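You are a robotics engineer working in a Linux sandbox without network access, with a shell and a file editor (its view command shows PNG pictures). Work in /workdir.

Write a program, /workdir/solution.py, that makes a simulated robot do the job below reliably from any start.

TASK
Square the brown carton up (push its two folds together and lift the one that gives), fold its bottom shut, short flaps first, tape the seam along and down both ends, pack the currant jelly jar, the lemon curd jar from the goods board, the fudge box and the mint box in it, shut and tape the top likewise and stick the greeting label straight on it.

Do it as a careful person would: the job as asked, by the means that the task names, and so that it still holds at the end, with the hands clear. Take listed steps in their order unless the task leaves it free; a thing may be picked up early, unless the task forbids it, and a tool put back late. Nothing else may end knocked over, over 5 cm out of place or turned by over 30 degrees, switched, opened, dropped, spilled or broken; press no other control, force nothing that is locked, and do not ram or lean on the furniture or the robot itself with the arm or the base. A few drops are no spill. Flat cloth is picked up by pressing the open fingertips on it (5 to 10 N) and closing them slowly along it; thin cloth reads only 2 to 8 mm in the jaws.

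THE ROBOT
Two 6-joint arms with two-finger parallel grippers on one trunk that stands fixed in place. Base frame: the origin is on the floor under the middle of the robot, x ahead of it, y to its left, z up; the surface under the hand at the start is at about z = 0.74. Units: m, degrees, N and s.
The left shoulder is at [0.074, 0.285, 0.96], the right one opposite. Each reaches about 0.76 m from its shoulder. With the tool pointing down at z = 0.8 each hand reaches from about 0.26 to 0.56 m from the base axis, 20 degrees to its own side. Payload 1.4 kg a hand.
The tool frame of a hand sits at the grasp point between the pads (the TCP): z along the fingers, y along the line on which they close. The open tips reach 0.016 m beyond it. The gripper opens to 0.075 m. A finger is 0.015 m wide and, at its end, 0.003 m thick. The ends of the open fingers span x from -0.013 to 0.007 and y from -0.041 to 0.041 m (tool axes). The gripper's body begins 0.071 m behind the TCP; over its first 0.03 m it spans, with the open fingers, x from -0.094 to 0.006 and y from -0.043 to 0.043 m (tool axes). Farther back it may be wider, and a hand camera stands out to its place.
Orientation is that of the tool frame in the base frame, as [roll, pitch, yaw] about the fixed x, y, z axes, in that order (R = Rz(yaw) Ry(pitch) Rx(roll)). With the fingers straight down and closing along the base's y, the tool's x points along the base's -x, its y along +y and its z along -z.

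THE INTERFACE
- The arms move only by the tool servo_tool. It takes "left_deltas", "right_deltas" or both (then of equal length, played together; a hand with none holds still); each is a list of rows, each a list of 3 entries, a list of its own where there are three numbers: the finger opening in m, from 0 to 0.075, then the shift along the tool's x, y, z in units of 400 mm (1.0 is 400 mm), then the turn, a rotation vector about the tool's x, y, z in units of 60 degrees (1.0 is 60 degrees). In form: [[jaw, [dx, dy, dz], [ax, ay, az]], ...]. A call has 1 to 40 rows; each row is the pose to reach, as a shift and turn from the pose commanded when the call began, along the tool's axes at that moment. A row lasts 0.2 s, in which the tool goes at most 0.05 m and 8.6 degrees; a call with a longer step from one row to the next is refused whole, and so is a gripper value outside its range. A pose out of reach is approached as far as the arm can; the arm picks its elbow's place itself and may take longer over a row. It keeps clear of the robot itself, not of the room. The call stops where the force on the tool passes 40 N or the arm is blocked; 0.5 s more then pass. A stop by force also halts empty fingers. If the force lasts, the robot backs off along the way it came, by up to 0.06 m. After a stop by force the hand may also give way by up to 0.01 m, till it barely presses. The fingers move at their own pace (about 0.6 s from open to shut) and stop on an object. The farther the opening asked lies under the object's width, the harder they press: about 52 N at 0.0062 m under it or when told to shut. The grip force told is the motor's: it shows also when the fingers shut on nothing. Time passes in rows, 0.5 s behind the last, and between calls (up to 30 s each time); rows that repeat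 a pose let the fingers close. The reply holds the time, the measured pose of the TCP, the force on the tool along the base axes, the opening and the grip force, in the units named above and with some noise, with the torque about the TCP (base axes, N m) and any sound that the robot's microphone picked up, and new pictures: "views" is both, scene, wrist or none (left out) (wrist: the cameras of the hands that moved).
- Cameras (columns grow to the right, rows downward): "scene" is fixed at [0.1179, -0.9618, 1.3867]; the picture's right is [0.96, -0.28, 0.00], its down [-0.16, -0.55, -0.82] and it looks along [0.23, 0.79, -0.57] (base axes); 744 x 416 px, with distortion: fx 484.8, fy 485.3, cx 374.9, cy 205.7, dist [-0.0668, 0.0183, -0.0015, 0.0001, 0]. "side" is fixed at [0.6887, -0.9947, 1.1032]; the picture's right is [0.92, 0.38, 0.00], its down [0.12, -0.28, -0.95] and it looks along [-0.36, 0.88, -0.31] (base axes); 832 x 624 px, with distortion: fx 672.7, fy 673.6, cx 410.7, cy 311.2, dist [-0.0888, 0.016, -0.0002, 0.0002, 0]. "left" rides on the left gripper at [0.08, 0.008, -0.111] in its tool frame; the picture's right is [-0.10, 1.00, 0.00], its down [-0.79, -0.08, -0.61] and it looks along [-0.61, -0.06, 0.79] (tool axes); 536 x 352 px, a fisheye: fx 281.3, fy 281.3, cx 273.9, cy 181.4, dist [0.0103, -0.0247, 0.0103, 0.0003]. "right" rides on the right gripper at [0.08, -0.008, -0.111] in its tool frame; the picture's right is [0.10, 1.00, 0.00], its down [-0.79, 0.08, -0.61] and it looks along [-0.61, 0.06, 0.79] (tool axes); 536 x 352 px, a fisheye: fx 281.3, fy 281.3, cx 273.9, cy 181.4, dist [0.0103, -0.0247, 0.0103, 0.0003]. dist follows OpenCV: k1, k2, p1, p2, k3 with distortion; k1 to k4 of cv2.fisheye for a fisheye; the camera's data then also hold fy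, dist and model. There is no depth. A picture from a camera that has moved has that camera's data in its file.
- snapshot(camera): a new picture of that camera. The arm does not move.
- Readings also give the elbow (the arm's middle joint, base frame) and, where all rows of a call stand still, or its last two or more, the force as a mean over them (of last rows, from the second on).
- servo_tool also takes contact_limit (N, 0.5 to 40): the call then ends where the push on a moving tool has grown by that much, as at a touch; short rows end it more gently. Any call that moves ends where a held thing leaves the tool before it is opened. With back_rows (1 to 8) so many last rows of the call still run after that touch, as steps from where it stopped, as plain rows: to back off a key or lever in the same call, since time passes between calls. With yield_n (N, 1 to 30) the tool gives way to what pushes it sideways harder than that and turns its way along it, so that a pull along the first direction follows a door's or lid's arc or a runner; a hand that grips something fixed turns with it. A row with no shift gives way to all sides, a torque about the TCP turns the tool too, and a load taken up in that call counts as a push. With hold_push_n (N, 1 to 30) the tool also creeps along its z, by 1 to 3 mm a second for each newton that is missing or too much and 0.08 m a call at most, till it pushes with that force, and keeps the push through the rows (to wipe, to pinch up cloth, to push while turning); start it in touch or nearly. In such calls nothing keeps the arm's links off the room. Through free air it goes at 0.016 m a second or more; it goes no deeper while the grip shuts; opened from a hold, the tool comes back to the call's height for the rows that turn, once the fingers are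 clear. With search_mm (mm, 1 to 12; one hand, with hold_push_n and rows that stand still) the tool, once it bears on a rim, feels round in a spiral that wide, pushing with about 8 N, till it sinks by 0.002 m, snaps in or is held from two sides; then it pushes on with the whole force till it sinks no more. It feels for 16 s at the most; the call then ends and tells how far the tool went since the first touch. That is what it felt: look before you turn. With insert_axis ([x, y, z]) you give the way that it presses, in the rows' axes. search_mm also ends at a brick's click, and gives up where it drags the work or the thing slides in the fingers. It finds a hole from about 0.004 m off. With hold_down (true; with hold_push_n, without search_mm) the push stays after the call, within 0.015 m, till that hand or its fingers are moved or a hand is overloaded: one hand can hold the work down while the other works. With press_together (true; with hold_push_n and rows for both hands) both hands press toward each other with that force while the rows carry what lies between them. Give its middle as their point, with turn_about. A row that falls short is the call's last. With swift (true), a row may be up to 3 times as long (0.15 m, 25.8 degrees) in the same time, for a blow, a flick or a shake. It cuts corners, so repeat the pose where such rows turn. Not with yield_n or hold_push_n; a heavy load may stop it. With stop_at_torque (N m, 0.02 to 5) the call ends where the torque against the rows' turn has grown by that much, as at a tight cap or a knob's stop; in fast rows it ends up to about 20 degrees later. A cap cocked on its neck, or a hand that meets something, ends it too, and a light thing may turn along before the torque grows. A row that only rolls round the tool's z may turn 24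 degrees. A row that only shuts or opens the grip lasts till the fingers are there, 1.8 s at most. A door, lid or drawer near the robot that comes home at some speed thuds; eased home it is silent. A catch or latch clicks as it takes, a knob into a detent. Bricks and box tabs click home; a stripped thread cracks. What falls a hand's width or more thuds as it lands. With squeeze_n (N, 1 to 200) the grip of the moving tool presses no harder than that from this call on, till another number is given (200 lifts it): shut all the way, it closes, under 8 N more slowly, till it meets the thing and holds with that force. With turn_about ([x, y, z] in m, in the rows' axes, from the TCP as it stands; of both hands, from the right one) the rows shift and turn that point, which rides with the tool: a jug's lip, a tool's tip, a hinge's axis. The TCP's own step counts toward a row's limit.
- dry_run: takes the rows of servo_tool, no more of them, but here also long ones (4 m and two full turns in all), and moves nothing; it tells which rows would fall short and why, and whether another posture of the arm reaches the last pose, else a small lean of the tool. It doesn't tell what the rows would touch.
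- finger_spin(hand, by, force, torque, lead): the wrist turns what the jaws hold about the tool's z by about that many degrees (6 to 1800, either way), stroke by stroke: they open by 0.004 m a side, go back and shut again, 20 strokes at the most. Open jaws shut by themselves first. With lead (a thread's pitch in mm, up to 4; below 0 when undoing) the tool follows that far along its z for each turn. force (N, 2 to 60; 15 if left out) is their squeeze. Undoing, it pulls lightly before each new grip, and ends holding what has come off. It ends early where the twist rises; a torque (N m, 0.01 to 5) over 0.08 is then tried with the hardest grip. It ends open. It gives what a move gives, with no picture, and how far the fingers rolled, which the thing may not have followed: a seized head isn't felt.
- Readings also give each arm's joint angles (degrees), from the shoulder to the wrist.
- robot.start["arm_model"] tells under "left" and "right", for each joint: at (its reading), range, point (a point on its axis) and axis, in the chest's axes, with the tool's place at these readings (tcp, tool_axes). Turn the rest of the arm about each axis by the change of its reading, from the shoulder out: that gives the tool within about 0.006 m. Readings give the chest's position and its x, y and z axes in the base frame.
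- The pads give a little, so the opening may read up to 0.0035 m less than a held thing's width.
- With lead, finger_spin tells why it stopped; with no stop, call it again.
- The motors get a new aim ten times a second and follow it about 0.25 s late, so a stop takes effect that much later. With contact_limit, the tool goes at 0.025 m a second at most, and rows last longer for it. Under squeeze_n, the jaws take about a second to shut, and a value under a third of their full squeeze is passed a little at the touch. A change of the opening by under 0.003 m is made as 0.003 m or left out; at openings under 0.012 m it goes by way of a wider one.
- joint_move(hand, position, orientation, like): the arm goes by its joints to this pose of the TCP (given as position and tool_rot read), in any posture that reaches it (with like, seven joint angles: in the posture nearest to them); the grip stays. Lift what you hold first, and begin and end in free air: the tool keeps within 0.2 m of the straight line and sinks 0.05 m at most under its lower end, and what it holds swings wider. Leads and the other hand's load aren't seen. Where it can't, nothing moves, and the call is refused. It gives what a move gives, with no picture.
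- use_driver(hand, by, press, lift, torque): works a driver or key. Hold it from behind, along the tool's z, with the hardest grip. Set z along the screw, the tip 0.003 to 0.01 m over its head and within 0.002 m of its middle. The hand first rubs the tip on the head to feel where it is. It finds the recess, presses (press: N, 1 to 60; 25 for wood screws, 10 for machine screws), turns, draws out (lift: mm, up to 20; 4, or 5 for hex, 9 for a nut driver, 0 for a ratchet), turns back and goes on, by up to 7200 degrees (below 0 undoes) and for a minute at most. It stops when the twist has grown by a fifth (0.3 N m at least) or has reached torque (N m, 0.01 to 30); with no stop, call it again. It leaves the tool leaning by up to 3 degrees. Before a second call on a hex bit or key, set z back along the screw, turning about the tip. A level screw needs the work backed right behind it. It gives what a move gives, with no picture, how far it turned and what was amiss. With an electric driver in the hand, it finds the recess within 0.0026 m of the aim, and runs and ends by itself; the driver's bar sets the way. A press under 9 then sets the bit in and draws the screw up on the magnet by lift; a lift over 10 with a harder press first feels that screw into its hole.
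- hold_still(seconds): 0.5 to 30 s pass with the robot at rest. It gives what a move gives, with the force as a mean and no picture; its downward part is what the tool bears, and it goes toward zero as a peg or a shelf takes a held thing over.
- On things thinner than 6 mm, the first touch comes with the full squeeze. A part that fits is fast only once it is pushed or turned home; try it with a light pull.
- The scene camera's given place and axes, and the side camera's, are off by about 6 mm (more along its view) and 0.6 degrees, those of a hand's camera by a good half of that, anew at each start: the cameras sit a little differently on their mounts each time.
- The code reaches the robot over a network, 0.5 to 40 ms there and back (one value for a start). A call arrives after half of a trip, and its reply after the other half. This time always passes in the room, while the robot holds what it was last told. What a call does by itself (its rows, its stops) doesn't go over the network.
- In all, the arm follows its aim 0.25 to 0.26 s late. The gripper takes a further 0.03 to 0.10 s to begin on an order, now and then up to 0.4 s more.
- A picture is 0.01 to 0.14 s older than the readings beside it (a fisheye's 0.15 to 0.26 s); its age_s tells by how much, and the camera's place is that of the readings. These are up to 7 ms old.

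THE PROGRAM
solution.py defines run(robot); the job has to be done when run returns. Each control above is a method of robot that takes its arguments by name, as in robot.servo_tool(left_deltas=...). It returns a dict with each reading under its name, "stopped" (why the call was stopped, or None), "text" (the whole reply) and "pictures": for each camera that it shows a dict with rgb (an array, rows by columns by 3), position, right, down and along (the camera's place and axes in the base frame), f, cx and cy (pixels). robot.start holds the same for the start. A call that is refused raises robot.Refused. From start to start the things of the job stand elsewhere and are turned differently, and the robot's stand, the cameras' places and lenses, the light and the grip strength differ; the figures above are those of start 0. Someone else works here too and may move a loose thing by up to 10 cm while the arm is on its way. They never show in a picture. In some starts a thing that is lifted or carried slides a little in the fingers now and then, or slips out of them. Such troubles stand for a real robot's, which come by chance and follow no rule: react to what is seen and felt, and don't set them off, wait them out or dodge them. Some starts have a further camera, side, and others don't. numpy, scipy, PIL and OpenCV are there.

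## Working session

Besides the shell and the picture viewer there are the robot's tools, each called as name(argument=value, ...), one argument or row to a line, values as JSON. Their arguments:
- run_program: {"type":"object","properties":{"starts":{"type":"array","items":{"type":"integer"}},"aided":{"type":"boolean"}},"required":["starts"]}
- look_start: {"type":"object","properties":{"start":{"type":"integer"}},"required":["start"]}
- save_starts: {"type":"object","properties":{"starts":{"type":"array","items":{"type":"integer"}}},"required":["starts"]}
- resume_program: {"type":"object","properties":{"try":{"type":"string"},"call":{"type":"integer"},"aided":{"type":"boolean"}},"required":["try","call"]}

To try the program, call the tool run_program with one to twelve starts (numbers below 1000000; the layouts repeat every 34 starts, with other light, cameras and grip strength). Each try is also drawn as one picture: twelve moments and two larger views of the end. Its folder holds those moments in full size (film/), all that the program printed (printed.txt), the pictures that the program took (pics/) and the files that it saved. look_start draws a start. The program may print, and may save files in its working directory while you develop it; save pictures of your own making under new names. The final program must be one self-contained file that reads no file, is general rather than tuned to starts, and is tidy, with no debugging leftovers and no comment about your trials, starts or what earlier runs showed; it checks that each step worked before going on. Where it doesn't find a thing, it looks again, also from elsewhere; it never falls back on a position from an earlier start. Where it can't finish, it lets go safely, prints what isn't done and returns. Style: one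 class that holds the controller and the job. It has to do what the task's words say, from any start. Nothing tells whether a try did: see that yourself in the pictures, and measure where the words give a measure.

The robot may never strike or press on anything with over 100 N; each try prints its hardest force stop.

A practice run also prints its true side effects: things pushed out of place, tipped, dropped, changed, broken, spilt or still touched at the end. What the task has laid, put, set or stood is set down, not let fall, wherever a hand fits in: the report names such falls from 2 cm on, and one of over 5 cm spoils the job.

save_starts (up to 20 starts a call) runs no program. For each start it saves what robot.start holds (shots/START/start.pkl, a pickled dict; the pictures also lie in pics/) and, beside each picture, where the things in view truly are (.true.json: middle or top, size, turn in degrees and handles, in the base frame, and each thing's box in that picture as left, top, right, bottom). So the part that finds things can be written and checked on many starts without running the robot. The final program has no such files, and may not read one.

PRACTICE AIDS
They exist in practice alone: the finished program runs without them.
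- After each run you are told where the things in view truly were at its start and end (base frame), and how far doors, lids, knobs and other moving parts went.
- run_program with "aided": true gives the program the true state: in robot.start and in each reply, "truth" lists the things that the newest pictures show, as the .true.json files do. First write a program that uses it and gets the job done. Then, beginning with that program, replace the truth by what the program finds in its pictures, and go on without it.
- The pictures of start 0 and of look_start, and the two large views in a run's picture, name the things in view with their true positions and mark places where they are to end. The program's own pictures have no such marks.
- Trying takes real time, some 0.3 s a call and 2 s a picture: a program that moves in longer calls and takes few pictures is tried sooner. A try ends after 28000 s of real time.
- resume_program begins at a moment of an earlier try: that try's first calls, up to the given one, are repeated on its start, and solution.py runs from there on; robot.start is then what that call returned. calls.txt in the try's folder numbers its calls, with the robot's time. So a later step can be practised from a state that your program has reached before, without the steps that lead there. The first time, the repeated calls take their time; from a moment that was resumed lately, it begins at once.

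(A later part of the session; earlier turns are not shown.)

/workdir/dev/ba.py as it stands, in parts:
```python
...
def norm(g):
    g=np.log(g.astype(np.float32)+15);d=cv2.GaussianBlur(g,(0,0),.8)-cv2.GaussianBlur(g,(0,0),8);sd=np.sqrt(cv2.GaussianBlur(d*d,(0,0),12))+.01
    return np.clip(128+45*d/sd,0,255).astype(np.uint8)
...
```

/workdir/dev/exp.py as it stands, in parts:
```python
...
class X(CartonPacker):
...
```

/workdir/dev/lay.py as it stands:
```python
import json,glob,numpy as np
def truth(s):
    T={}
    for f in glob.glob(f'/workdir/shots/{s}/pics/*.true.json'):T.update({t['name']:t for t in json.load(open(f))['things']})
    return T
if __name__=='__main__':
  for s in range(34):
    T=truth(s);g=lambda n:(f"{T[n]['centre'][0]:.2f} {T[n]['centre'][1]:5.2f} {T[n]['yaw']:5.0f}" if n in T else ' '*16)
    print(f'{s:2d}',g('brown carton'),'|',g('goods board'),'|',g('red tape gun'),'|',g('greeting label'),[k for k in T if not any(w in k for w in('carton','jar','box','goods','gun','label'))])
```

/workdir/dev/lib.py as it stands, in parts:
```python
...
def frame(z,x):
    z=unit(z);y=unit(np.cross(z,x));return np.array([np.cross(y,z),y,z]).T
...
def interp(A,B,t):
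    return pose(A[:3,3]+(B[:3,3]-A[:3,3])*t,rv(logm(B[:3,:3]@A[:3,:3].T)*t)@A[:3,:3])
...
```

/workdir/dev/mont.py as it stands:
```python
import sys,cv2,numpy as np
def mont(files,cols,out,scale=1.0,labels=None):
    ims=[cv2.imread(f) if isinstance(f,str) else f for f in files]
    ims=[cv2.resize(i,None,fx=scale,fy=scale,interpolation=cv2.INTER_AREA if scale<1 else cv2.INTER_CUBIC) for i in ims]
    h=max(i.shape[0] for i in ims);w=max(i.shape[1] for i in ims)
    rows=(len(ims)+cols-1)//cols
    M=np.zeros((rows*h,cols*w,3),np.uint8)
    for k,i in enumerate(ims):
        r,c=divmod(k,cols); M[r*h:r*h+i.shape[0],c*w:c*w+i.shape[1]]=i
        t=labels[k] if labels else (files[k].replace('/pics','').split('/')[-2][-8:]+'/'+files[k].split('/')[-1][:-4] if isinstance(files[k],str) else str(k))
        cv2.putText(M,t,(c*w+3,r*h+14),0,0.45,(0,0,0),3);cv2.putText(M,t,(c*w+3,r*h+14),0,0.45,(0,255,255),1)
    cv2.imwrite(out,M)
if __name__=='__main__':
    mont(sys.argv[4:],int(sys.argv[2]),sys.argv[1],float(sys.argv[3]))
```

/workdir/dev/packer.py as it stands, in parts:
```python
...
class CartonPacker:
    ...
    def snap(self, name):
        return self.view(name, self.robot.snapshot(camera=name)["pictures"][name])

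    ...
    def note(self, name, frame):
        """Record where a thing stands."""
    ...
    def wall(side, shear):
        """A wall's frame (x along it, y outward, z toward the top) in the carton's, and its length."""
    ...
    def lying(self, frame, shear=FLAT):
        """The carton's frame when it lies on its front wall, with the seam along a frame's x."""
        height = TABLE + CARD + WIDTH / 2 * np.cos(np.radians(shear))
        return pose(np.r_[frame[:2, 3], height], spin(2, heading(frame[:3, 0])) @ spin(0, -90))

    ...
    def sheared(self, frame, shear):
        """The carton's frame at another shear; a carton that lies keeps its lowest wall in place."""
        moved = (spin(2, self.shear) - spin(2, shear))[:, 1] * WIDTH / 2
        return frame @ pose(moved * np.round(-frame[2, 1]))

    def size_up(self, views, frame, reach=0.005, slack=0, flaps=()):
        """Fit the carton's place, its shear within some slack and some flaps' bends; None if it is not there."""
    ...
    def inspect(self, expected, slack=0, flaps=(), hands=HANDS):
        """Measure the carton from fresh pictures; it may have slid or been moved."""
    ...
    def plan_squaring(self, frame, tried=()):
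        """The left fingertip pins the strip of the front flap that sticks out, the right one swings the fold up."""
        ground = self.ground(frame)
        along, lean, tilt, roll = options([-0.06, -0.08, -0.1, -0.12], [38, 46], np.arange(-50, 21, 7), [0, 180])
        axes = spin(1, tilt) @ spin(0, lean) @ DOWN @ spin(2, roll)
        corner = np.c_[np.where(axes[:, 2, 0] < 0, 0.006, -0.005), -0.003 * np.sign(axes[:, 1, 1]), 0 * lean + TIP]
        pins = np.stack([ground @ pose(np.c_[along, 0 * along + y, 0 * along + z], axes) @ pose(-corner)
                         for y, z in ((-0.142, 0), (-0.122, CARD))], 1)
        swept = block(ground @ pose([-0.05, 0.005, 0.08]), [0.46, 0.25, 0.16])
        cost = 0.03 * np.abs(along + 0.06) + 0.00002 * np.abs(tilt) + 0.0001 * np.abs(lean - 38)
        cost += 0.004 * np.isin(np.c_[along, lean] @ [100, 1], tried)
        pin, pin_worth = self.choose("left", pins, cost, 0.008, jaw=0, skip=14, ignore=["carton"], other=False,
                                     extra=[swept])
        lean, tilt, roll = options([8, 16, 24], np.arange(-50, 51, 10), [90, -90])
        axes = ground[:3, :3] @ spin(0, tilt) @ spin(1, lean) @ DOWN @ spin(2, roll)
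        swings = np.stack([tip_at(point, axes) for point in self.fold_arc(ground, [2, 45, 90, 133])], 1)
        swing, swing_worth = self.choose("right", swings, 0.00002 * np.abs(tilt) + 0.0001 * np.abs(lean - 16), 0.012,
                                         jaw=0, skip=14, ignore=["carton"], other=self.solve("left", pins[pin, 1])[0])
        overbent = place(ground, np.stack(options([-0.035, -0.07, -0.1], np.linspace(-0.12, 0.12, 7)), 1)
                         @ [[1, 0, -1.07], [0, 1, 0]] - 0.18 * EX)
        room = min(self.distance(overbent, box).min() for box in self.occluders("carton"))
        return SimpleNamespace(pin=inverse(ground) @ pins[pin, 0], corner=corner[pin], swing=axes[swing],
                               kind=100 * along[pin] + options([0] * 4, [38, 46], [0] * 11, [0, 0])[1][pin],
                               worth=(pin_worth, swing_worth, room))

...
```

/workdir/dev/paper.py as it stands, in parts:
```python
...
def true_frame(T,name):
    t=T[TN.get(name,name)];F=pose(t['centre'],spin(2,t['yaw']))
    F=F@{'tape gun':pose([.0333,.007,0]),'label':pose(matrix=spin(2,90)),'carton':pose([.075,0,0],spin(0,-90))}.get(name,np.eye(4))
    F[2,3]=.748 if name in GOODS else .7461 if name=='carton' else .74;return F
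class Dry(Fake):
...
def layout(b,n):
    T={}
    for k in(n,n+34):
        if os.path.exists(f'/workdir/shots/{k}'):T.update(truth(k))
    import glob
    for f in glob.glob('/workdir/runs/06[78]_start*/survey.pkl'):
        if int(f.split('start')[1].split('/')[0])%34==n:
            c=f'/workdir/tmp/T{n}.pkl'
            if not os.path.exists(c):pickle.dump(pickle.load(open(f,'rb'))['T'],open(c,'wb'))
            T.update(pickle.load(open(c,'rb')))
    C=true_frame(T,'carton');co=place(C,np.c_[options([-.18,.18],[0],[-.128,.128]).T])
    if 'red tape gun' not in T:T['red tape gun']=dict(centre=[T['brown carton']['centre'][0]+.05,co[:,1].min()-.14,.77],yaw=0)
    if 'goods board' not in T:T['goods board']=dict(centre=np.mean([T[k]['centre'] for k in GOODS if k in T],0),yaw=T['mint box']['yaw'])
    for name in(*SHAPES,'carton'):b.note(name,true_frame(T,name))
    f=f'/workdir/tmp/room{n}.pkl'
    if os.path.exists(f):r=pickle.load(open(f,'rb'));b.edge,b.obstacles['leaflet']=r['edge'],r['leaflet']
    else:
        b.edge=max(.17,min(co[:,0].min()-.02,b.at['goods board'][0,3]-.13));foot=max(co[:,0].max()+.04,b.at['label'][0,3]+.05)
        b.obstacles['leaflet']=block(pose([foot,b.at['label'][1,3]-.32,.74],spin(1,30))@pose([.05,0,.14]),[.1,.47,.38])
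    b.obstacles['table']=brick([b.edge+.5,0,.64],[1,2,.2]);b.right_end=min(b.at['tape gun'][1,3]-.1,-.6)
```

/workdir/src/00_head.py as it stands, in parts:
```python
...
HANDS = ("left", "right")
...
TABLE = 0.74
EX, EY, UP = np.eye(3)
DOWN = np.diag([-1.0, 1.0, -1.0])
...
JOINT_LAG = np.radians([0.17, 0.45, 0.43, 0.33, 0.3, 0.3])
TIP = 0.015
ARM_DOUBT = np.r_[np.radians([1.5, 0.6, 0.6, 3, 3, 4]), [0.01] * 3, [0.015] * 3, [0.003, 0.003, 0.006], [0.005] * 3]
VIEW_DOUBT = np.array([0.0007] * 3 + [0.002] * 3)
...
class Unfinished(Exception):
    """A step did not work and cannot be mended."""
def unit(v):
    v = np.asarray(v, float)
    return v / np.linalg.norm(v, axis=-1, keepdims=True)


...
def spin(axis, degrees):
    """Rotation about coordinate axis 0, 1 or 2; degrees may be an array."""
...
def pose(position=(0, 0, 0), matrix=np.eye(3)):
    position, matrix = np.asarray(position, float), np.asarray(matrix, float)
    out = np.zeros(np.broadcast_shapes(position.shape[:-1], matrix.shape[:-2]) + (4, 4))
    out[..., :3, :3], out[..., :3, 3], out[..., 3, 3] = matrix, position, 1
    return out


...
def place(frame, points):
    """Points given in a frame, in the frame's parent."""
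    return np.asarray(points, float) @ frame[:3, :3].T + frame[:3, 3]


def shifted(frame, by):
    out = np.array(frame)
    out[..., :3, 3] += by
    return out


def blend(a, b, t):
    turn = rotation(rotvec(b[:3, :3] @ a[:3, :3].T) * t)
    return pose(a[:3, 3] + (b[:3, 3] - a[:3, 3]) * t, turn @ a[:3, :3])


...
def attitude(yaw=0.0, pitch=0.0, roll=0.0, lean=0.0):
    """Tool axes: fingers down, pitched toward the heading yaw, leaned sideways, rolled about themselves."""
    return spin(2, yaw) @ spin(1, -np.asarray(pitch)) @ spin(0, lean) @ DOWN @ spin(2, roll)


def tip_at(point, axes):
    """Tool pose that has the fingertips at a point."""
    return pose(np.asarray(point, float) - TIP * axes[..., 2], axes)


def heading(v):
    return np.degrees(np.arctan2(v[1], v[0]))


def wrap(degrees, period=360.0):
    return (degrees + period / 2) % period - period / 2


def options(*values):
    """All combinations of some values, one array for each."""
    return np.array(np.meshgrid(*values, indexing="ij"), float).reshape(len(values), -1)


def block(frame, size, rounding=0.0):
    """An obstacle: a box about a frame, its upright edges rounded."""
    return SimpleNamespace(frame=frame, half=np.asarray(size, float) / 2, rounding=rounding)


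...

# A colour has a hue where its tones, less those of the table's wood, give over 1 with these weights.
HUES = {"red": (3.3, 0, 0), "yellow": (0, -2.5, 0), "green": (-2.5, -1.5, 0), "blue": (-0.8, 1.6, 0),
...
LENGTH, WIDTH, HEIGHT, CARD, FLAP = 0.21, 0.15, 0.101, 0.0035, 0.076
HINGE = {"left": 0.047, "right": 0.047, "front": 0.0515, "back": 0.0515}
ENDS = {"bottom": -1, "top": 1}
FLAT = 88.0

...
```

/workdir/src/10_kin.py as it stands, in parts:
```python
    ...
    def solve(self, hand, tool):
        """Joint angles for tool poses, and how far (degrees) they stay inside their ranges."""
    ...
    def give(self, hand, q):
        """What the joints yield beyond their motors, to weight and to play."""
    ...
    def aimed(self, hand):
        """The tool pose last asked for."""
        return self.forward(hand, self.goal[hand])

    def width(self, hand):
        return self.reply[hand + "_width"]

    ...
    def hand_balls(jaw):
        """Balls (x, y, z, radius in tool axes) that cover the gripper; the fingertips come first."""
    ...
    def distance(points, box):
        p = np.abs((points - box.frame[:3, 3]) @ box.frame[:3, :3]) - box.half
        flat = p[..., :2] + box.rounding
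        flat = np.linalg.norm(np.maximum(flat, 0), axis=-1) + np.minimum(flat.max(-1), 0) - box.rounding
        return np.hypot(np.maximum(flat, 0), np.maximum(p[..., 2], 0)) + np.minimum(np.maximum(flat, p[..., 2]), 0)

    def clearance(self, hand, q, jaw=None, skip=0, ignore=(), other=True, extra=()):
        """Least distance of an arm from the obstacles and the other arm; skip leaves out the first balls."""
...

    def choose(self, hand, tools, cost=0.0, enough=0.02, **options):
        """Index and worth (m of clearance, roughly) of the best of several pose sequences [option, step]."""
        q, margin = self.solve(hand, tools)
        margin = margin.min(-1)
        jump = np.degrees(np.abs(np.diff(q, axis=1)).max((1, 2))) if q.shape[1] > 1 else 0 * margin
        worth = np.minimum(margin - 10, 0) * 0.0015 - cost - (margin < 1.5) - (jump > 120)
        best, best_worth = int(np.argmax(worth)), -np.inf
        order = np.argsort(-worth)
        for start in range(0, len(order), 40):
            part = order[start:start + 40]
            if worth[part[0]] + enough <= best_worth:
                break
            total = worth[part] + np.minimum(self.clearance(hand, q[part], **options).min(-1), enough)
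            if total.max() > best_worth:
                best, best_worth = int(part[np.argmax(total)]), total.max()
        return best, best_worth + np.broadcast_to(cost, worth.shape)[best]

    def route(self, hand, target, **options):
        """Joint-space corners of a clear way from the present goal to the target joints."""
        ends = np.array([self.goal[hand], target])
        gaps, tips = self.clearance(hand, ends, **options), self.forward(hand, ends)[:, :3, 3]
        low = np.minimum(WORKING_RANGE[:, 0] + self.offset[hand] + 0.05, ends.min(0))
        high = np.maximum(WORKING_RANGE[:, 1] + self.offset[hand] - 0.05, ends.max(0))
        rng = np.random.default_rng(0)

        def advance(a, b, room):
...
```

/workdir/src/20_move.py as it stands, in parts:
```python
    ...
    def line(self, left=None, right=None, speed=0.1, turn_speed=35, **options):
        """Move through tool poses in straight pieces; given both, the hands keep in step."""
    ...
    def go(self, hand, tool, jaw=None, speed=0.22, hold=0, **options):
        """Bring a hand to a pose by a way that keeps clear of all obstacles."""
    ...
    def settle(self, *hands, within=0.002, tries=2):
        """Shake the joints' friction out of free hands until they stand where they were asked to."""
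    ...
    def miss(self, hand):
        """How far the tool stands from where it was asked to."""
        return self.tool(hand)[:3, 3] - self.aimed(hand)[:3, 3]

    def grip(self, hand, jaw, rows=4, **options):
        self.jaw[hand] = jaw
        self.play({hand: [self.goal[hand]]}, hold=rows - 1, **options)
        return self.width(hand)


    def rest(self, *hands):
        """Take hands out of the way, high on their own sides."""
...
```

View /workdir/start0/pics/000_scene.png

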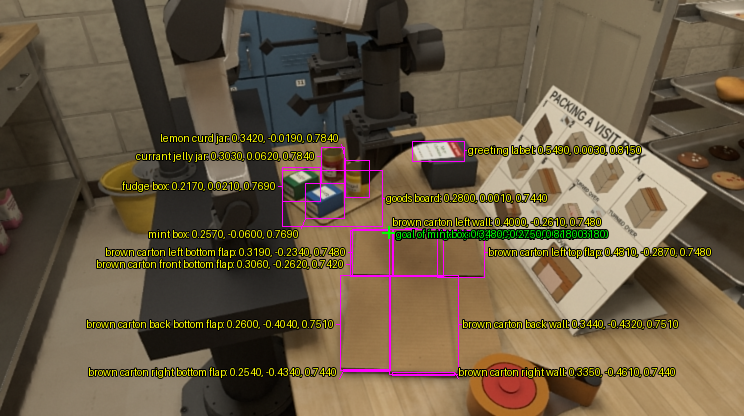

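```bash
cd /workdir; python3 dev/lay.py; cd dev; python3 -c "
from lay import *
for n in range(36):
    T=truth(n)
    if 'brown carton' not in T: print(n,{k:(v['centre'],v['yaw'],v.get('pivot')) for k,v in T.items() if 'carton' in k})
T=truth(3)
print({k:(v['centre'],v['yaw'],v.get('pivot')) for k,v in T.items() if 'carton' in k})
"
```

```text
 0 0.39 -0.29  -108 | 0.28  0.00   -64 |                  | 0.55  0.00   -98 []
 1 0.46 -0.17   -98 |                  |                  | 0.65  0.11   -83 []
 2 0.47 -0.22   -98 | 0.46  0.10   -90 |                  | 0.64  0.07  -111 []
 3 0.47 -0.16   -86 | 0.46  0.12   170 |                  | 0.71  0.08   -79 []
 4 0.41 -0.19  -105 | 0.35  0.11   136 |                  | 0.59  0.09  -100 []
 5 0.47 -0.19  -101 | 0.42  0.12   115 |                  | 0.60  0.10   -92 []
 6 0.38 -0.15   -81 |                  |                  | 0.59  0.10   -87 []
 7                  | 0.45  0.14   100 |                  | 0.71  0.13   -83 []
 8 0.50 -0.07   -99 | 0.39  0.18     7 |                  | 0.68  0.12   -78 []
 9 0.45 -0.25  -107 | 0.30 -0.01    87 |                  | 0.54  0.03  -120 []
10 0.57 -0.22  -118 | 0.50  0.12    26 |                  | 0.74  0.05   -89 []
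11 0.47 -0.18   -63 | 0.49  0.09    97 |                  | 0.66  0.02   -72 []
12 0.47 -0.23   -72 | 0.42  0.06   138 |                  | 0.67  0.03   -86 []
13 0.40 -0.18   -68 | 0.32  0.10   -16 |                  | 0.55  0.07  -111 []
14 0.47 -0.20   -95 |                  |                  | 0.58  0.06   -97 []
15 0.43 -0.24   -83 |                  |                  | 0.59 -0.02   -90 []
16 0.39 -0.03   -87 | 0.31  0.23   -18 |                  | 0.56  0.19   -84 []
17 0.40 -0.24  -120 |                  |                  | 0.59  0.05   -89 []
18 0.40 -0.11   161 | 0.30  0.20   109 |                  | 0.57  0.21  -103 []
19 0.40 -0.18  -106 | 0.39  0.09   -76 |                  | 0.63  0.11   -91 []
20 0.35 -0.16   -65 | 0.31  0.09   173 |                  | 0.52  0.08   -65 []
21 0.39 -0.08   -75 | 0.33  0.19   -88 |                  | 0.54  0.19  -100 []
22 0.51 -0.13   -83 |                  |                  | 0.64  0.17  -111 []
23 0.50 -0.15   -68 |                  |                  | 0.69  0.09   -79 []
24 0.36 -0.16   -88 | 0.37  0.16   129 |                  | 0.56  0.11   -76 []
25 0.39 -0.27  -100 | 0.34  0.04    35 |                  | 0.57 -0.01   -78 []
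26 0.37 -0.09   -62 | 0.26  0.20  -175 |                  | 0.51  0.16   -94 []
27 0.48 -0.18   -99 |                  |                  | 0.61  0.10   -98 []
28 0.44 -0.17  -107 | 0.34  0.11   -39 |                  | 0.55  0.08   -98 []
29 0.50 -0.21   -95 |                  |                  | 0.63  0.04   -75 []
30 0.49 -0.06   -94 | 0.41  0.26  -112 |                  | 0.63  0.22   -93 []
31 0.53 -0.10   -98 |                  |                  | 0.75  0.13   -87 []
32 0.46 -0.05  -110 | 0.52  0.23     3 |                  | 0.69  0.21   -82 []
33 0.45 -0.22   -78 |                  |                  | 0.64  0.06   -89 []Traceback (most recent call last):
  File "<string>", line 5, in <module>
    if 'brown carton' not in T: print(n,{k:(v['centre'],v['yaw'],v.get('pivot')) for k,v in T.items() if 'carton' in k})
                                            ~^^^^^^^^^^
KeyError: 'centre'
```

```bash
cd /workdir/dev; python3 -c "
from lay import *
for n in (7,3):
    T=truth(n)
    for k,v in T.items():
        if 'carton' in k:print(n,k,{a:b for a,b in v.items() if a not in ('name','box')})
for n in range(34):
    T=truth(n);T.update(truth(n+34));print(n,[k for k in ('currant jelly jar','lemon curd jar','fudge box','mint box','red tape gun') if k not in T],end='; ')
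" | cut -c1-260; ls ../tmp/room*
```

```text
7 brown carton inside {'top': [0.489, -0.117, 0.818], 'size': [0.198, 0.138], 'yaw': -99.0}
7 brown carton front bottom flap {'centre': [0.445, -0.111, 0.742], 'handles': [[0.421, -0.073, 0.742]], 'moves': 'turns', 'axis': [0.15, 0.99, 0.0], 'pivot': [0.483, -0.116, 0.742], 'now': 0.0, 'shut_open': [90.0, 0.0]}
7 brown carton left bottom flap {'centre': [0.454, -0.081, 0.748], 'handles': [[0.421, -0.101, 0.749]], 'moves': 'turns', 'axis': [-0.15, -0.99, 0.03], 'pivot': [0.491, -0.087, 0.748], 'now': 0.0, 'shut_open': [90.0, 0.0]}
7 brown carton back bottom flap {'centre': [0.423, -0.259, 0.751], 'handles': [[0.388, -0.288, 0.751]], 'moves': 'turns', 'axis': [-0.15, -0.99, 0.0], 'pivot': [0.46, -0.265, 0.751], 'now': 0.0, 'shut_open': [90.0, 0.0]}
7 brown carton right bottom flap {'centre': [0.422, -0.289, 0.744], 'handles': [[0.396, -0.261, 0.743]], 'moves': 'turns', 'axis': [0.15, 0.99, -0.03], 'pivot': [0.46, -0.295, 0.744], 'now': -0.0, 'shut_open': [90.0, 0.0]}
7 brown carton left wall {'centre': [0.538, -0.094, 0.748], 'moves': 'turns', 'axis': [-0.99, 0.15, 0.0], 'pivot': [0.526, -0.168, 0.749], 'now': 2.0, 'shut_open': [90.0, 0.0]}
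7 brown carton back wall {'centre': [0.51, -0.272, 0.751], 'moves': 'turns', 'axis': [-0.99, 0.15, 0.0], 'pivot': [0.494, -0.376, 0.749], 'now': 178.0, 'shut_open': [90.0, 0.0]}
7 brown carton right wall {'centre': [0.506, -0.302, 0.744], 'moves': 'turns', 'axis': [-0.99, 0.15, 0.0], 'pivot': [0.517, -0.228, 0.743], 'now': 2.0, 'shut_open': [90.0, 0.0]}
7 brown carton left top flap {'centre': [0.621, -0.107, 0.748], 'handles': [[0.651, -0.112, 0.748]], 'moves': 'turns', 'axis': [0.15, 0.99, -0.03], 'pivot': [0.584, -0.101, 0.748], 'now': 0.0, 'shut_open': [90.0, 0.0]}
7 brown carton front top flap {'centre': [0.621, -0.137, 0.742], 'handles': [[0.65, -0.142, 0.742]], 'moves': 'turns', 'axis': [-0.15, -0.99, 0.0], 'pivot': [0.583, -0.132, 0.742], 'now': 0.0, 'shut_open': [90.0, 0.0]}
3 brown carton {'centre': [0.469, -0.156, 0.742], 'size': [0.21, 0.101, 0.004], 'yaw': -86.0, 'tilt': 0, 'foot_top_z': [0.74, 0.743]}
3 brown carton inside {'top': [0.425, -0.159, 0.818], 'size': [0.198, 0.138], 'yaw': -86.0}
3 brown carton left bottom flap {'centre': [0.382, -0.132, 0.748], 'handles': [[0.354, -0.158, 0.749]], 'moves': 'turns', 'axis': [0.07, -1.0, 0.03], 'pivot': [0.42, -0.129, 0.748], 'now': 0.0, 'shut_open': [90.0, 0.0]}
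3 brown carton front bottom flap {'centre': [0.38, -0.162, 0.742], 'handles': [[0.348, -0.13, 0.742]], 'moves': 'turns', 'axis': [-0.07, 1.0, 0.0], 'pivot': [0.419, -0.159, 0.742], 'now': 0.0, 'shut_open': [90.0, 0.0]}
3 brown carton left wall {'centre': [0.467, -0.126, 0.748], 'moves': 'turns', 'axis': [-1.0, -0.07, 0.0], 'pivot': [0.472, -0.201, 0.749], 'now': 2.0, 'shut_open': [90.0, 0.0]}
3 brown carton back bottom flap {'centre': [0.391, -0.312, 0.751], 'handles': [[0.363, -0.348, 0.751]], 'moves': 'turns', 'axis': [0.07, -1.0, 0.0], 'pivot': [0.429, -0.309, 0.751], 'now': 0.0, 'shut_open': [90.0, 0.0]}
3 brown carton right bottom flap {'centre': [0.397, -0.341, 0.744], 'handles': [[0.365, -0.32, 0.743]], 'moves': 'turns', 'axis': [-0.07, 1.0, -0.03], 'pivot': [0.435, -0.339, 0.744], 'now': -0.0, 'shut_open': [90.0, 0.0]}
3 brown carton left top flap {'centre': [0.552, -0.12, 0.748], 'handles': [[0.581, -0.118, 0.748]], 'moves': 'turns', 'axis': [-0.07, 1.0, -0.03], 'pivot': [0.514, -0.123, 0.748], 'now': 0.0, 'shut_open': [90.0, 0.0]}
3 brown carton back wall {'centre': [0.479, -0.305, 0.751], 'moves': 'turns', 'axis': [-1.0, -0.07, 0.0], 'pivot': [0.487, -0.41, 0.749], 'now': 178.0, 'shut_open': [90.0, 0.0]}
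3 brown carton front top flap {'centre': [0.558, -0.15, 0.742], 'handles': [[0.587, -0.148, 0.742]], 'moves': 'turns', 'axis': [0.07, -1.0, 0.0], 'pivot': [0.52, -0.152, 0.742], 'now': 0.0, 'shut_open': [90.0, 0.0]}
0 ['red tape gun']; 1 ['red tape gun']; 2 ['red tape gun']; 3 ['red tape gun']; 4 ['red tape gun']; 5 ['red tape gun']; 6 ['red tape gun']; 7 ['red tape gun']; 8 ['red tape gun']; 9 ['red tape gun']; 10 ['red tape gun']; 11 ['red tape gun']; 12 ['red tape gun'
../tmp/room0.pkl
../tmp/room1.pkl
../tmp/room10.pkl
../tmp/room18.pkl
../tmp/room2.pkl
../tmp/room23.pkl
../tmp/room27.pkl
../tmp/room3.pkl
../tmp/room32.pkl
../tmp/room6.pkl
```

```bash
cd /workdir; python3 - <<'E'
import re
s=open('dev/paper.py').read()
s=s.replace("    C=true_frame(T,'carton');","    if 'brown carton' not in T:\n        t=T['brown carton inside'];T['brown carton']=dict(centre=np.array(t['top'])+.045*spin(2,t['yaw'])[:,1],yaw=t['yaw'])\n    C=true_frame(T,'carton');")
s+='''
def draw(b,S=420,extra=()):
    "top view"
    im=np.full((int(.85*S),int(1.25*S),3),255,np.uint8);px=lambda p:np.int32(np.c_[(.45-p[:,1])*S,(.9-p[:,0])*S])
    for k,o in sorted(b.obstacles.items(),key=lambda kv:kv[0]!='table'):
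        c=place(o.frame,options([-1,1],[-1,1],[-1,1]).T*o.half)
        if k=='leaflet':
            c=place(o.frame,options(np.linspace(-1,1,30),np.linspace(-1,1,30),np.linspace(-1,1,30)).T*o.half);c=c[(c[:,2]>.74)&(c[:,2]<.76)]
        if o.rounding:cv2.circle(im,tuple(px(o.frame[None,:3,3])[0].tolist()),int(o.rounding*S),(0,0,200),1)
        else:cv2.polylines(im,[cv2.convexHull(px(c))],True,(0,100,180) if 'carton' in k else (0,0,0),1)
    for p,col in extra:
        for u in px(np.reshape(p,(-1,3))):cv2.circle(im,tuple(u.tolist()),2,col,-1)
    return im
'''
open('dev/paper.py','w').write(s)
E
cat > tmp/o.py <<'E'
import sys;sys.path.insert(0,'/workdir/dev')
from paper import *
from mont import mont
ims=[];L=[]
for n in (0,1,2,3,6,10,18,23,27,32):
    b=X(Dry(n));layout(b,n);F=b.at['carton'];t=time.time();p=b.plan_squaring(F)
    l=b.obstacles['leaflet'];print(n,F[:2,3].round(2),round(heading(F[:3,0])),'edge',round(b.edge,2),(np.array(p.worth)*1e3).round(),'gun',b.at['tape gun'][:2,3].round(2),round(heading(b.at['tape gun'][:3,0])),'leaf',l.frame[:3,3].round(2),l.frame[:3,2].round(2))
    ims.append(draw(b,380));L.append(str(n))
mont(ims,4,'/workdir/tmp/m1.png',1,L)
E
python3 tmp/o.py
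```

```text
0 [ 0.37 -0.36] -108 edge 0.19 [-26.  12.  29.] gun [ 0.4  -0.62] 17 leaf [ 0.7  -0.31  0.83] [-0.86  0.05  0.5 ]
1 [ 0.45 -0.25] -98 edge 0.27 [ 8. 12. -5.] gun [ 0.56 -0.52] 21 leaf [ 0.89 -0.11  0.84] [-0.87  0.01  0.5 ]
2 [ 0.46 -0.3 ] -98 edge 0.27 [ 8. 12. 52.] gun [ 0.57 -0.57] -2 leaf [ 0.88 -0.26  0.83] [-0.86 -0.1   0.5 ]
3 [ 0.47 -0.23] -86 edge 0.27 [ 8. 12. 13.] gun [ 0.58 -0.52] -5 leaf [ 0.86 -0.26  0.84] [-0.87  0.04  0.5 ]
6 [ 0.39 -0.23] -81 edge 0.16 [-48.  12.  25.] gun [ 0.49 -0.55] 5 leaf [ 0.77 -0.18  0.84] [-0.86  0.11  0.5 ]
10 [ 0.53 -0.29] -118 edge 0.32 [ 8. 12. 65.] gun [ 0.6 -0.6] -1 leaf [ 0.91 -0.3   0.83] [-0.85  0.18  0.5 ]
18 [ 0.33 -0.09] 161 edge 0.18 [  8. -38. 103.] gun [ 0.45 -0.42] -3 leaf [ 0.76 -0.14  0.84] [-0.86  0.09  0.5 ]
23 [ 0.53 -0.22] -68 edge 0.27 [ 8. -2. -5.] gun [ 0.57 -0.51] 19 leaf [ 0.85 -0.23  0.84] [-0.86  0.08  0.5 ]
27 [ 0.47 -0.25] -99 edge 0.22 [ 8. 12. 19.] gun [ 0.51 -0.55] 1 leaf [ 0.79 -0.19  0.83] [-0.85 -0.17  0.5 ]
32 [ 0.44 -0.12] -110 edge 0.28 [ 8. 12. 27.] gun [ 0.61 -0.44] -1 leaf [ 0.84 -0.1   0.83] [-0.85 -0.16  0.5 ]
```

View /workdir/tmp/m1.png

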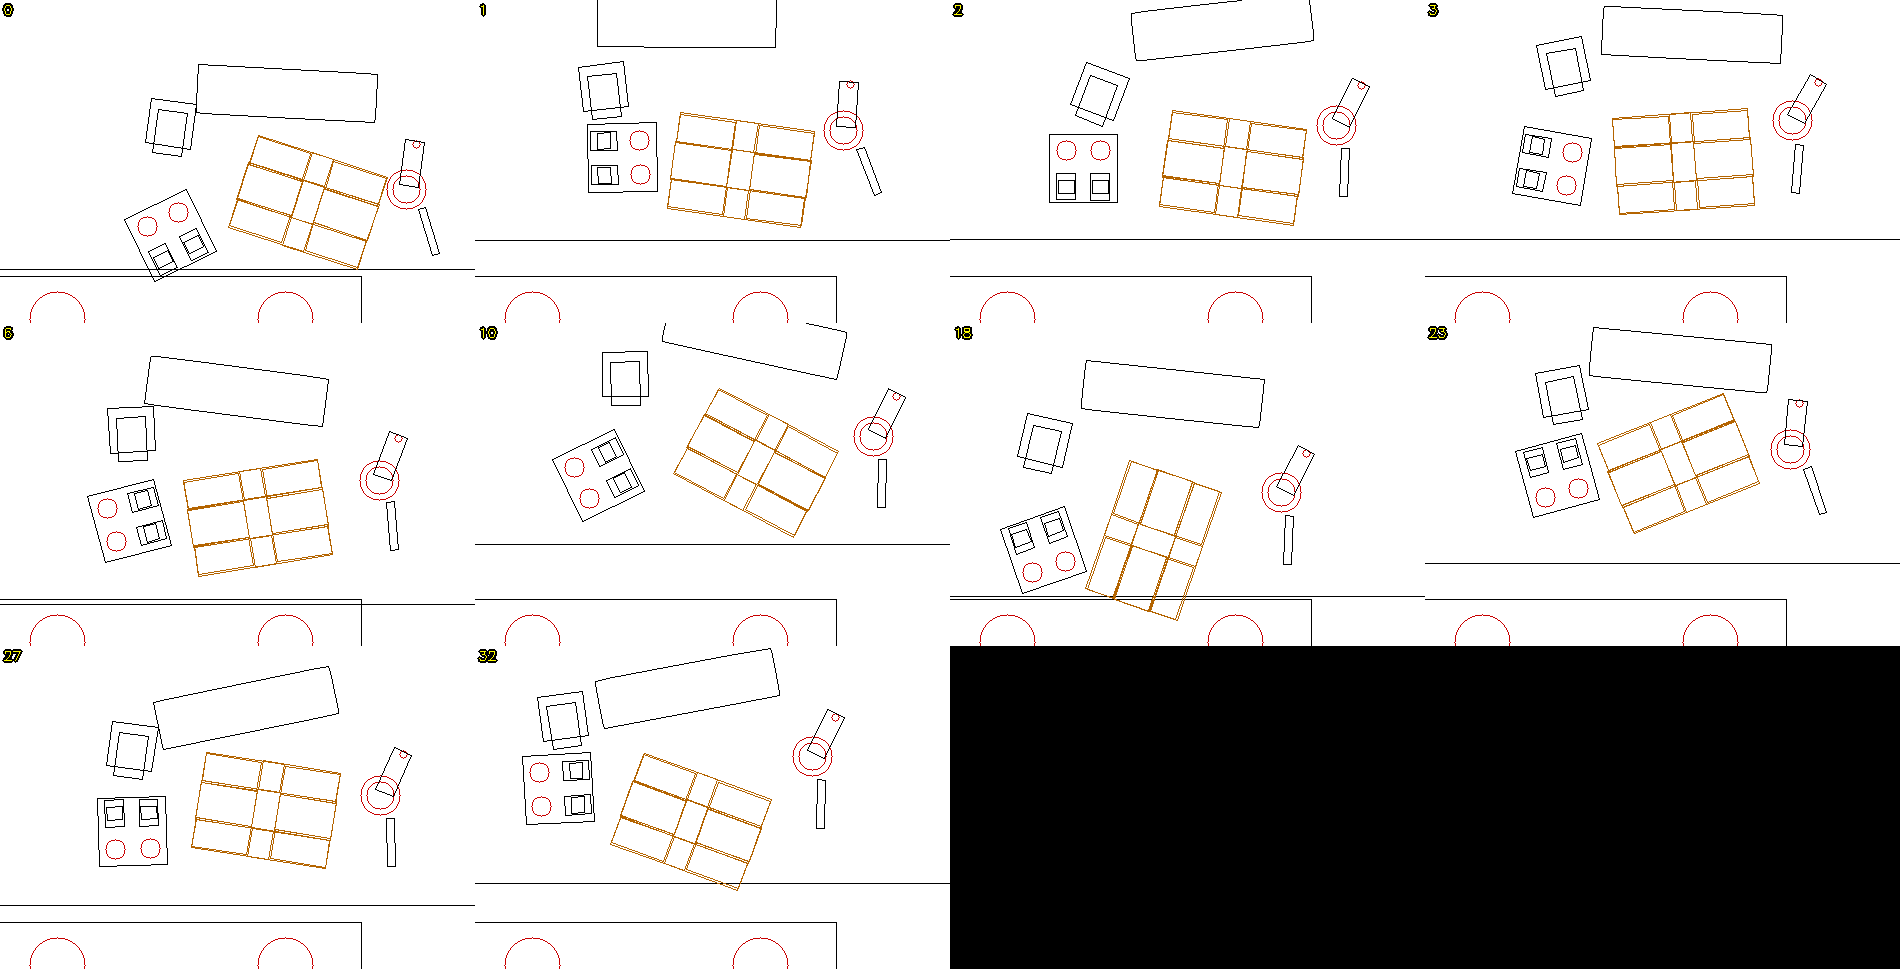

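```bash
cd /workdir; python3 - <<'E'
s=open('src/10_kin.py').read()
old=s[s.index("    def choose("):s.index("    def route(")]
new='''    def fitting(self, tools, solids, jaw, skip=0):
        """Least distance of the gripper alone from some solids."""
        balls = self.hand_balls(jaw)[skip:]
        centres = balls[:, :3] @ np.swapaxes(tools[..., :3, :3], -1, -2) + tools[..., None, :3, 3]
        return np.min([(self.distance(centres, solid) - balls[:, 3]).min(-1) for solid in solids], 0)

    def choose(self, hand, tools, cost=0.0, enough=0.02, **options):
        """Index and worth (m of clearance, roughly) of the best of several pose sequences [option, step]."""
        q, margin = self.solve(hand, tools)
        margin = margin.min(-1)
        jump = np.degrees(np.abs(np.diff(q, axis=1)).max((1, 2), initial=0))
        ease = np.minimum(margin - 10, 0) * 0.0012 - 0.2 * (margin < 1.5) - (jump > 120)
        cost, enough = np.broadcast_to(cost, ease.shape), np.broadcast_to(enough, ease.shape)
        hope = ease + enough - cost
        order = np.argsort(-hope)
        best, worth = order[0], -np.inf
        for start in range(0, min(len(order), 1200), 30):
            part = order[start:start + 30]
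            if hope[part[0]] <= worth:
                break
            total = ease[part] - cost[part] + np.minimum(self.clearance(hand, q[part], **options).min(-1), enough[part])
            if total.max() > worth:
                best, worth = part[np.argmax(total)], total.max()
        return best, worth + cost[best]

    def stance(self, hand, points, axes=STANCES, cost=0.0, enough=0.015, **options):
        """Of several attitudes, the one in which the shut fingertips best reach a row of points, and its worth."""
        tools = np.stack([tip_at(point, axes) for point in points], 1)
        best, worth = self.choose(hand, tools, cost, enough, **{"jaw": 0, "skip": FINGERTIPS, **options})
        return axes[best], worth

'''
s=s.replace(old,new).replace("skip=14","skip=FINGERTIPS")
open('src/10_kin.py','w').write(s)
s=open('src/00_head.py').read()
s=s.replace("TIP = 0.015\n","TIP, FINGERTIPS = 0.015, 14\n")
s=s.replace('''# A colour has a hue''','''STANCES = attitude(*options(np.arange(-180, 180, 15), np.arange(5, 66, 10), np.arange(-180, 180, 30)))

# A colour has a hue''')
open('src/00_head.py','w').write(s)
s=open('src/20_move.py').read()
s=s.replace('''        return self.width(hand)


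''','''        return self.width(hand)

''')
open('src/20_move.py','w').write(s)
E
cat > src/70_square.py <<'E'

    # ------------------------------------------------------------------ squaring up

    def ground(self, frame):
        """A frame on the table at a lying carton's left fold: x toward its right fold, y toward its top."""
        fold = place(frame, self.wall("front", self.shear)[0][:3, 3] - LENGTH / 2 * EX)
        return pose(np.r_[fold[:2], TABLE], spin(2, heading(frame[:3, 0])))

    @staticmethod
    def fold_arc(ground, angles):
        """Where a fingertip meets the right fold as the right wall is raised."""
        angles = np.asarray(angles, float)
        return place(ground, [LENGTH, -0.106, 0] + WIDTH * spin(1, -angles)[..., 0]) + 0.001 * UP

    def room(self, points, but=("carton",)):
        """Least distance of points [..., point] from the things on the table."""
        others = [box for name, box in self.obstacles.items() if not name.startswith(but + ("table",))]
        return np.min([self.distance(points, box).min(-1) for box in others], 0)

    def plan_squaring(self, frame):
        """The left fingertip pins the strip of the front flap that sticks out, the right one swings the fold up."""
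        ground = self.ground(frame)
        along, lean, tilt, roll = options([0.12, 0.1, 0.08], [36, 41], np.arange(-49, 22, 7), [0, 180])
        axes = spin(1, tilt) @ spin(0, lean) @ DOWN @ spin(2, roll)
        corner = np.c_[np.where(axes[:, 2, 0] < 0, 0.006, -0.005), 0.003 * np.sign(axes[:, 1, 1]), TIP + 0 * lean]
        pins = pose(np.outer(along, EX), axes) @ pose(-corner)
        steps = np.stack([ground @ shifted(pins, [0, y, 0.007]) for y in (-0.143, -0.123)], 1)
        swept = block(ground @ pose([0.13, 0.008, 0.08]), [0.46, 0.25, 0.16])
        cost = 0.03 * (0.12 - along) + 0.00003 * np.abs(tilt) + 0.0003 * (lean - 36)
        pin, pin_worth = self.choose("left", steps, cost, 0.008, jaw=0, skip=FINGERTIPS, ignore=["carton"],
                                     other=False, extra=[swept])
        lean, tilt, roll = options([8, 16, 24], np.arange(-50, 51, 10), [90, -90])
        axes = ground[:3, :3] @ spin(0, tilt) @ spin(1, lean) @ DOWN @ spin(2, roll)
        arc = self.fold_arc(ground, [2, 2, 45, 90, 133]) + np.outer([0.015, 0, 0, 0, 0], ground[:3, 0])
        swing, swing_worth = self.stance("right", arc, axes, 0.00002 * np.abs(tilt) + 0.0001 * np.abs(lean - 16), 0.008,
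                                         ignore=["carton"], other=self.solve("left", steps[pin, 1])[0])
        return SimpleNamespace(pin=pins[pin], corner=corner[pin], swing=swing, worth=min(pin_worth, swing_worth))

    def squaring_place(self):
        """The nearest place for the flat carton at which it can be squared and then picked up."""
        frame = self.at["carton"]
        x, y, yaw = options(np.arange(-0.1, 0.17, 0.02), np.arange(-0.12, 0.13, 0.02), np.arange(-135, -74, 7.5))
        turn = wrap(yaw - heading(frame[:3, 0]))
        effort = np.r_[0, 0.03 + np.hypot(x, y) + 0.0015 * np.abs(turn)]
        moves, turn = np.vstack([0 * UP, np.c_[x, y, 0 * x]]), np.r_[0, turn]
        rim = np.vstack([np.stack(options([-0.18, 0.18], [0], np.linspace(-0.128, 0.128, 9)), 1),
                         np.stack(options(np.linspace(-0.15, 0.15, 9), [0], [-0.128, 0.128]), 1)])
        overbent = np.stack(options([1 / 3, 2 / 3, 1], np.linspace(-0.12, 0.12, 7)), 1) @ [[-0.1, -0.11, 0], [0, 0, 1]]

        def moved(points, share):
            frames = pose(frame[:3, 3] + share * moves, spin(2, share * turn) @ frame[:3, :3])
            return points @ np.swapaxes(frames[:, :3, :3], 1, 2) + frames[:, None, :3, 3], frames

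        first = min(self.room(place(frame, rim)), 0.015)
        ends, frames = moved(overbent - 0.18 * EX, 1)
        slack = np.min([self.room(moved(rim, share)[0]) - first for share in (0.25, 0.5, 0.75, 1)] +
                       [self.room(ends) - 0.012, frames[:, 0, 3] - self.edge - 0.12], 0)
        rated = []
        for k in np.argsort(effort - 10 * np.minimum(slack, 0))[:150]:
            worth = min(slack[k] + 0.006, self.plan_squaring(frames[k]).worth)
            if worth > 0:
                shear, self.shear = self.shear, SPRUNG
                tube = self.lying(frames[k] @ pose(-0.075 * (np.sin(np.radians(shear)) - 0.22) * EX), SPRUNG)
                worth = min(worth, self.plan_carry(tube, "bottom", self.work_places("bottom")).worth)
                self.shear = shear
            if worth > 0.004:
                return frames[k]
            rated.append((worth - 0.01 * effort[k], k))
        return frames[max(rated)[1]]

    def drag(self, target):
        """Slide the flat carton toward a frame under two pressing fingertips, turning it by 45 degrees at most."""
        frame = self.at["carton"]
        share = 45 / max(45, abs(wrap(heading(target[:3, 0]) - heading(frame[:3, 0]))))
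        frames = [blend(frame, target, t) for t in np.linspace(0, share, 4)]
        spots = np.stack(options(np.arange(-0.15, 0.16, 0.03), [-0.004], np.arange(-0.09, 0.1, 0.03)), 1)
        ways = np.stack([place(f, spots) for f in frames], 1)
        strain = {h: (np.abs(np.linalg.norm((ways - self.base[h])[..., :2], axis=-1) - 0.42).max(1) ** 2
                      + np.maximum(0.33 - ways[..., 0].min(1), 0)) for h in HANDS}
        apart = (ways[:, None, :, 1] - ways[None, :, :, 1]).min(-1)
        chosen = np.argmin(strain["left"][:, None] + strain["right"] + np.maximum(0.17 - apart, 0))
        ways, tools, other = dict(zip(HANDS, ways[list(divmod(chosen, len(spots)))])), {}, False
        for hand in HANDS:
            axes, _ = self.stance(hand, ways[hand], cost=0.02 * STANCES[:, 2, 2], ignore=["carton"], other=other)
            tools[hand] = tip_at(ways[hand], axes)
            other = self.solve(hand, tools[hand])[0]
        self.rest_if_near("right", "left", tools["left"][0])
        for hand in HANDS:
            self.go(hand, shifted(tools[hand][0], 0.015 * UP), 0)
        self.line(*(tools[h][0] for h in HANDS), speed=0.02)
        self.lean(left=-7 * UP, right=-7 * UP)
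        push = {h: [2.5 * unit(ways[h][k + 1] - ways[h][k] + 1e-9) - 7 * UP for k in (0, 1, 2, 2)] for h in HANDS}
        self.line(*(tools[h][1:] for h in HANDS), speed=0.04, push=push)
        self.lean(left=0 * UP, right=0 * UP)
        self.line(*(shifted(self.aimed(h), 0.04 * UP) for h in HANDS))
        self.inspect(frames[-1])

    def pin_and_swing(self, lift):
        """Open the lying carton past square, so that its creases set; False if it slips or does not give."""
        frame = self.at["carton"]
        plan, ground, start = self.plan_squaring(frame), self.ground(frame), 90 - self.shear
        right, top = ground[:3, 0], ground[:3, 1]

        def pin(y, z):
            return ground @ shifted(plan.pin, [0, y, z + lift])

        def fold(angles, away=0.0):
            return tip_at(self.fold_arc(ground, angles) + away * unit(2 * right + UP), plan.swing)

        self.go("right", shifted(fold(start, 0.025), 0.03 * UP), 0)
        self.go("left", pin(-0.143, 0.022), 0)
        self.line(left=pin(-0.14, 0.007), speed=0.03)
        self.settle("left", within=0.001)
        self.line(left=pin(-0.118, 0.008), speed=0.02, hold=1)
        self.bearing["left"] = plan.corner
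        self.line(left=pin(-0.118, 0.005 - lift), speed=0.02, push={"left": -3 * UP})
        self.lean(left=-12 * UP)
        seen = self.size_up([self.snap(h) for h in HANDS], shifted(frame, 0.003 * top), 0.01)
        ground = ground if seen is None else self.ground(seen)
        self.line(right=shifted(fold(start), 0.012 * right), speed=0.04)
        self.settle("right")
        self.line(right=fold(start), speed=0.02)
        reached = start
        for angle in [start] + [a for a in (10, 20, 35, 55, 75, 90, 110, 125, 133) if a > start + 4]:
            out, onward = (ground[:3, :3] @ spin(1, -angle)).T[[0, 2]]
            force = np.interp(angle, [0, 90, 110], [-7, -3, 0]) * out + np.interp(angle, [2, 20, 90], [0, 4, 3]) * onward
            went = self.line([self.aimed("left")], [fold(angle)], speed=0.06, hold=3 if angle == start else 1,
                             push={"right": force, "left": -12 * UP - (force @ right) * right})
            if not went or np.linalg.norm(self.miss("right")) > 0.03 or self.miss("right") @ out < -0.013:
                break
            reached = angle
        back = np.linspace(reached, max(reached - 68, start), 4)[1:]
        self.line(right=fold(back), speed=0.08, push={"right": [0 * UP] * 3})
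        self.line(right=fold(back[-1], 0.04))
        self.lean(left=0 * UP)
        self.line(left=shifted(self.aimed("left"), 0.02 * UP - 0.015 * top), speed=0.05)
        self.bearing["left"] = TIP * UP
        shear = min(self.shear, 146 - reached)
        frame, self.shear = self.sheared(frame if seen is None else seen, shear), shear
        self.inspect(frame, slack=24)

    def square(self):
        for lift in (0, -0.002, 0.002, -0.004, 0.004, 0):
            for stroke in range(5 if self.shear > 80 else 0):
                target = self.squaring_place()
                if np.abs(target - self.at["carton"]).max() < 0.001:
                    break
                self.drag(target)
            self.pin_and_swing(lift)
            if self.shear < 22:
                return
        raise Unfinished("the carton does not open")
E
cat > src/72_carry.py <<'E'

    # ------------------------------------------------------------------ carrying the empty carton

    def work_places(self, end):
        """Frames of the standing carton, that end up, at which both arms can work on it, and what each costs."""
        x, y = options(np.arange(0.39, 0.5, 0.015), np.arange(-0.36, 0.01, 0.015))
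        yaw = 108 + np.degrees(np.arctan2(y + 0.3, x - 0.06)) * 0.7
        spots = pose(np.c_[x, y, 0 * x + TABLE + 0.02], spin(2, yaw))
        rim = np.vstack([np.stack(options([-0.15, 0.15], np.linspace(-0.09, 0.09, 7), [0.02]), 1),
                         np.stack(options(np.linspace(-0.11, 0.11, 7), [-0.15, 0.1], [0.02]), 1)])
        room = self.room(rim @ np.swapaxes(spots[:, :3, :3], 1, 2) + spots[:, None, :3, 3], ("carton", "goods board"))
        cost = (np.hypot(2 * (x - 0.44), y + 0.13) + 8 * np.maximum(0.02 - room, 0)
                + 8 * np.maximum(self.edge + 0.115 - x, 0))
        best = np.argmin(cost)
        height = TABLE + (0.127 if end == "bottom" else SHUT)
        return [(pose([x[best], y[best], height], spin(2, yaw[best] + turn + half) @ spin(0, 90 - 90 * ENDS[end])),
                 0.0002 * abs(turn)) for turn in (0, -10, 10, 25, 45, -30, 65, -55, 90) for half in (0, 180)]

    def flap_grips(self, side, reach=(0.052,), slants=np.arange(-70, 71, 10)):
        """Tool poses, in a flap's frame, that take it by its faces, and the choices that they stand for."""
        half = self.wall(side, 0)[1] / 2 - 0.02
        choice = options(np.linspace(-half, half, 7), reach, slants, [0, 180])
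        along, reach, slant, roll = choice
        return tip_at(np.c_[along, 0 * along, reach], spin(1, slant) @ DOWN @ spin(2, roll)), choice

    def plan_carry(self, frame, end, targets):
        """How to take the carton by a flap and set it down at the best of some frames with their costs."""
        plates, plans = self.plates(self.shear, self.bends).values(), []
        for side in HINGE:
            grips, (along, _, slant, _) = self.flap_grips(side, [0.05])
            flap = self.flap(end, side, self.bends[end, side], self.shear)
            grips = flap @ grips
            fit = np.minimum(self.fitting(grips, plates, 0.04), 0.01)
            grips, along, fit = grips[fit > 0.003], along[fit > 0.003], fit[fit > 0.003]
            rim = place(frame @ flap, FLAP * UP)
            swivels = [0] if abs((frame @ flap)[2, 0]) < 0.8 else [0, -12, 12, -24, 24]
            taken = np.vstack([pose(rim, spin(2, swivel)) @ pose(-rim) @ frame @ grips for swivel in swivels])
            steps = np.stack([shifted(taken, -0.045 * taken[:, :3, 2]), taken, shifted(taken, 0.04 * UP)], 1)
            cost = np.repeat(0.00012 * np.abs(swivels), len(grips)) + np.tile(0.05 * np.abs(along), len(swivels))
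            for hand in HANDS:
                ends = np.array([[at @ grips, shifted(at @ grips, 0.02 * UP)] for at, _ in targets])
                ease = np.minimum(self.solve(hand, ends)[1].min(1), 10) * 0.001
                prices = np.array([price for _, price in targets])
                goal = np.argmax(ease - prices[:, None] - (ease < 0.003), 0)
                enough = np.minimum(fit, 2 * ease[goal, np.arange(len(grips))])
                total = cost + np.tile(prices[goal], len(swivels))
                best, worth = self.choose(hand, steps, total, np.tile(enough, len(swivels)), jaw=0.05,
                                          ignore=["carton"], other=False)
                swivel, k = swivels[best // len(grips)], best % len(grips)
                plans.append(SimpleNamespace(hand=hand, side=side, tool=taken[best], grip=grips[k], swivel=swivel,
                                             target=targets[goal[k]][0], worth=worth, merit=worth - total[best]))
        return max(plans, key=lambda plan: plan.merit)
E
sed -i 's/^FLAT = 88.0/FLAT, SPRUNG, SHUT = 88.0, 13.0, 0.0528/' src/00_head.py
cat > tmp/o.py <<'E'
import sys;sys.path.insert(0,'/workdir/dev')
from paper import *
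from mont import mont
ims=[];L=[]
for n in (0,1,2,3,6,10,18,23,27,32):
    b=X(Dry(n));layout(b,n);F=b.at['carton'];t=time.time();G=b.squaring_place();dt=time.time()-t
    b.note('carton',G);p=b.plan_squaring(G);G2=b.sheared(G,13);b.shear=13;W=b.work_places('bottom');c=b.plan_carry(G2,'bottom',W)
    print(n,F[:2,3].round(2),round(heading(F[:3,0])),'->',(G-F)[:2,3].round(2),round(heading(G[:3,0])),'sq',round(p.worth*1e3),'carry',c.hand,c.side,c.swivel,round(c.worth*1e3),'to',c.target[:2,3].round(2),round(heading(c.target[:3,0])),'want',round(heading(W[0][0][:3,0])),f'{dt:.1f}s')
    ims.append(draw(b,300,[(place(W[0][0],options([-.108,0,.108],[-.078,.078],[0]).T),(0,160,0))]));L.append(str(n))
mont(ims,4,'/workdir/tmp/m1.png',1,L)
E
python3 tmp/o.py
```

```text
0 [ 0.37 -0.36] -108 -> [0.04 0.02] -112 sq 6 carry right left -12 10 to [ 0.4  -0.21] 118 want 118 2.4s
1 [ 0.45 -0.25] -98 -> [ 0.02 -0.02] -90 sq 8 carry right left -24 10 to [ 0.44 -0.21] 117 want 117 0.9s
2 [ 0.46 -0.3 ] -98 -> [0. 0.] -98 sq 8 carry right left -24 10 to [ 0.45 -0.16] 121 want 121 0.7s
3 [ 0.47 -0.23] -86 -> [0. 0.] -86 sq 8 carry right left -24 10 to [ 0.44 -0.16] 122 want 122 0.6s
6 [ 0.39 -0.23] -81 -> [ 0.   -0.02] -112 sq 4 carry right left 0 10 to [ 0.44 -0.16] 122 want 122 2.9s
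10 [ 0.53 -0.29] -118 -> [0. 0.] -118 sq 8 carry left back 0 10 to [ 0.44 -0.16] -58 want 122 0.6s
18 [ 0.33 -0.09] 161 -> [ 0.08 -0.02] -120 sq 8 carry right left 0 10 to [ 0.44 -0.13] 125 want 125 3.8s
23 [ 0.53 -0.22] -68 -> [-0.04 -0.02] -83 sq 8 carry right left -24 5 to [ 0.44 -0.16] 122 want 122 1.3s
27 [ 0.47 -0.25] -99 -> [0. 0.] -99 sq 8 carry right left -12 10 to [ 0.44 -0.16] 122 want 122 0.6s
32 [ 0.44 -0.12] -110 -> [0. 0.] -110 sq 8 carry right left 0 10 to [ 0.44 -0.13] 125 want 125 0.7s
```

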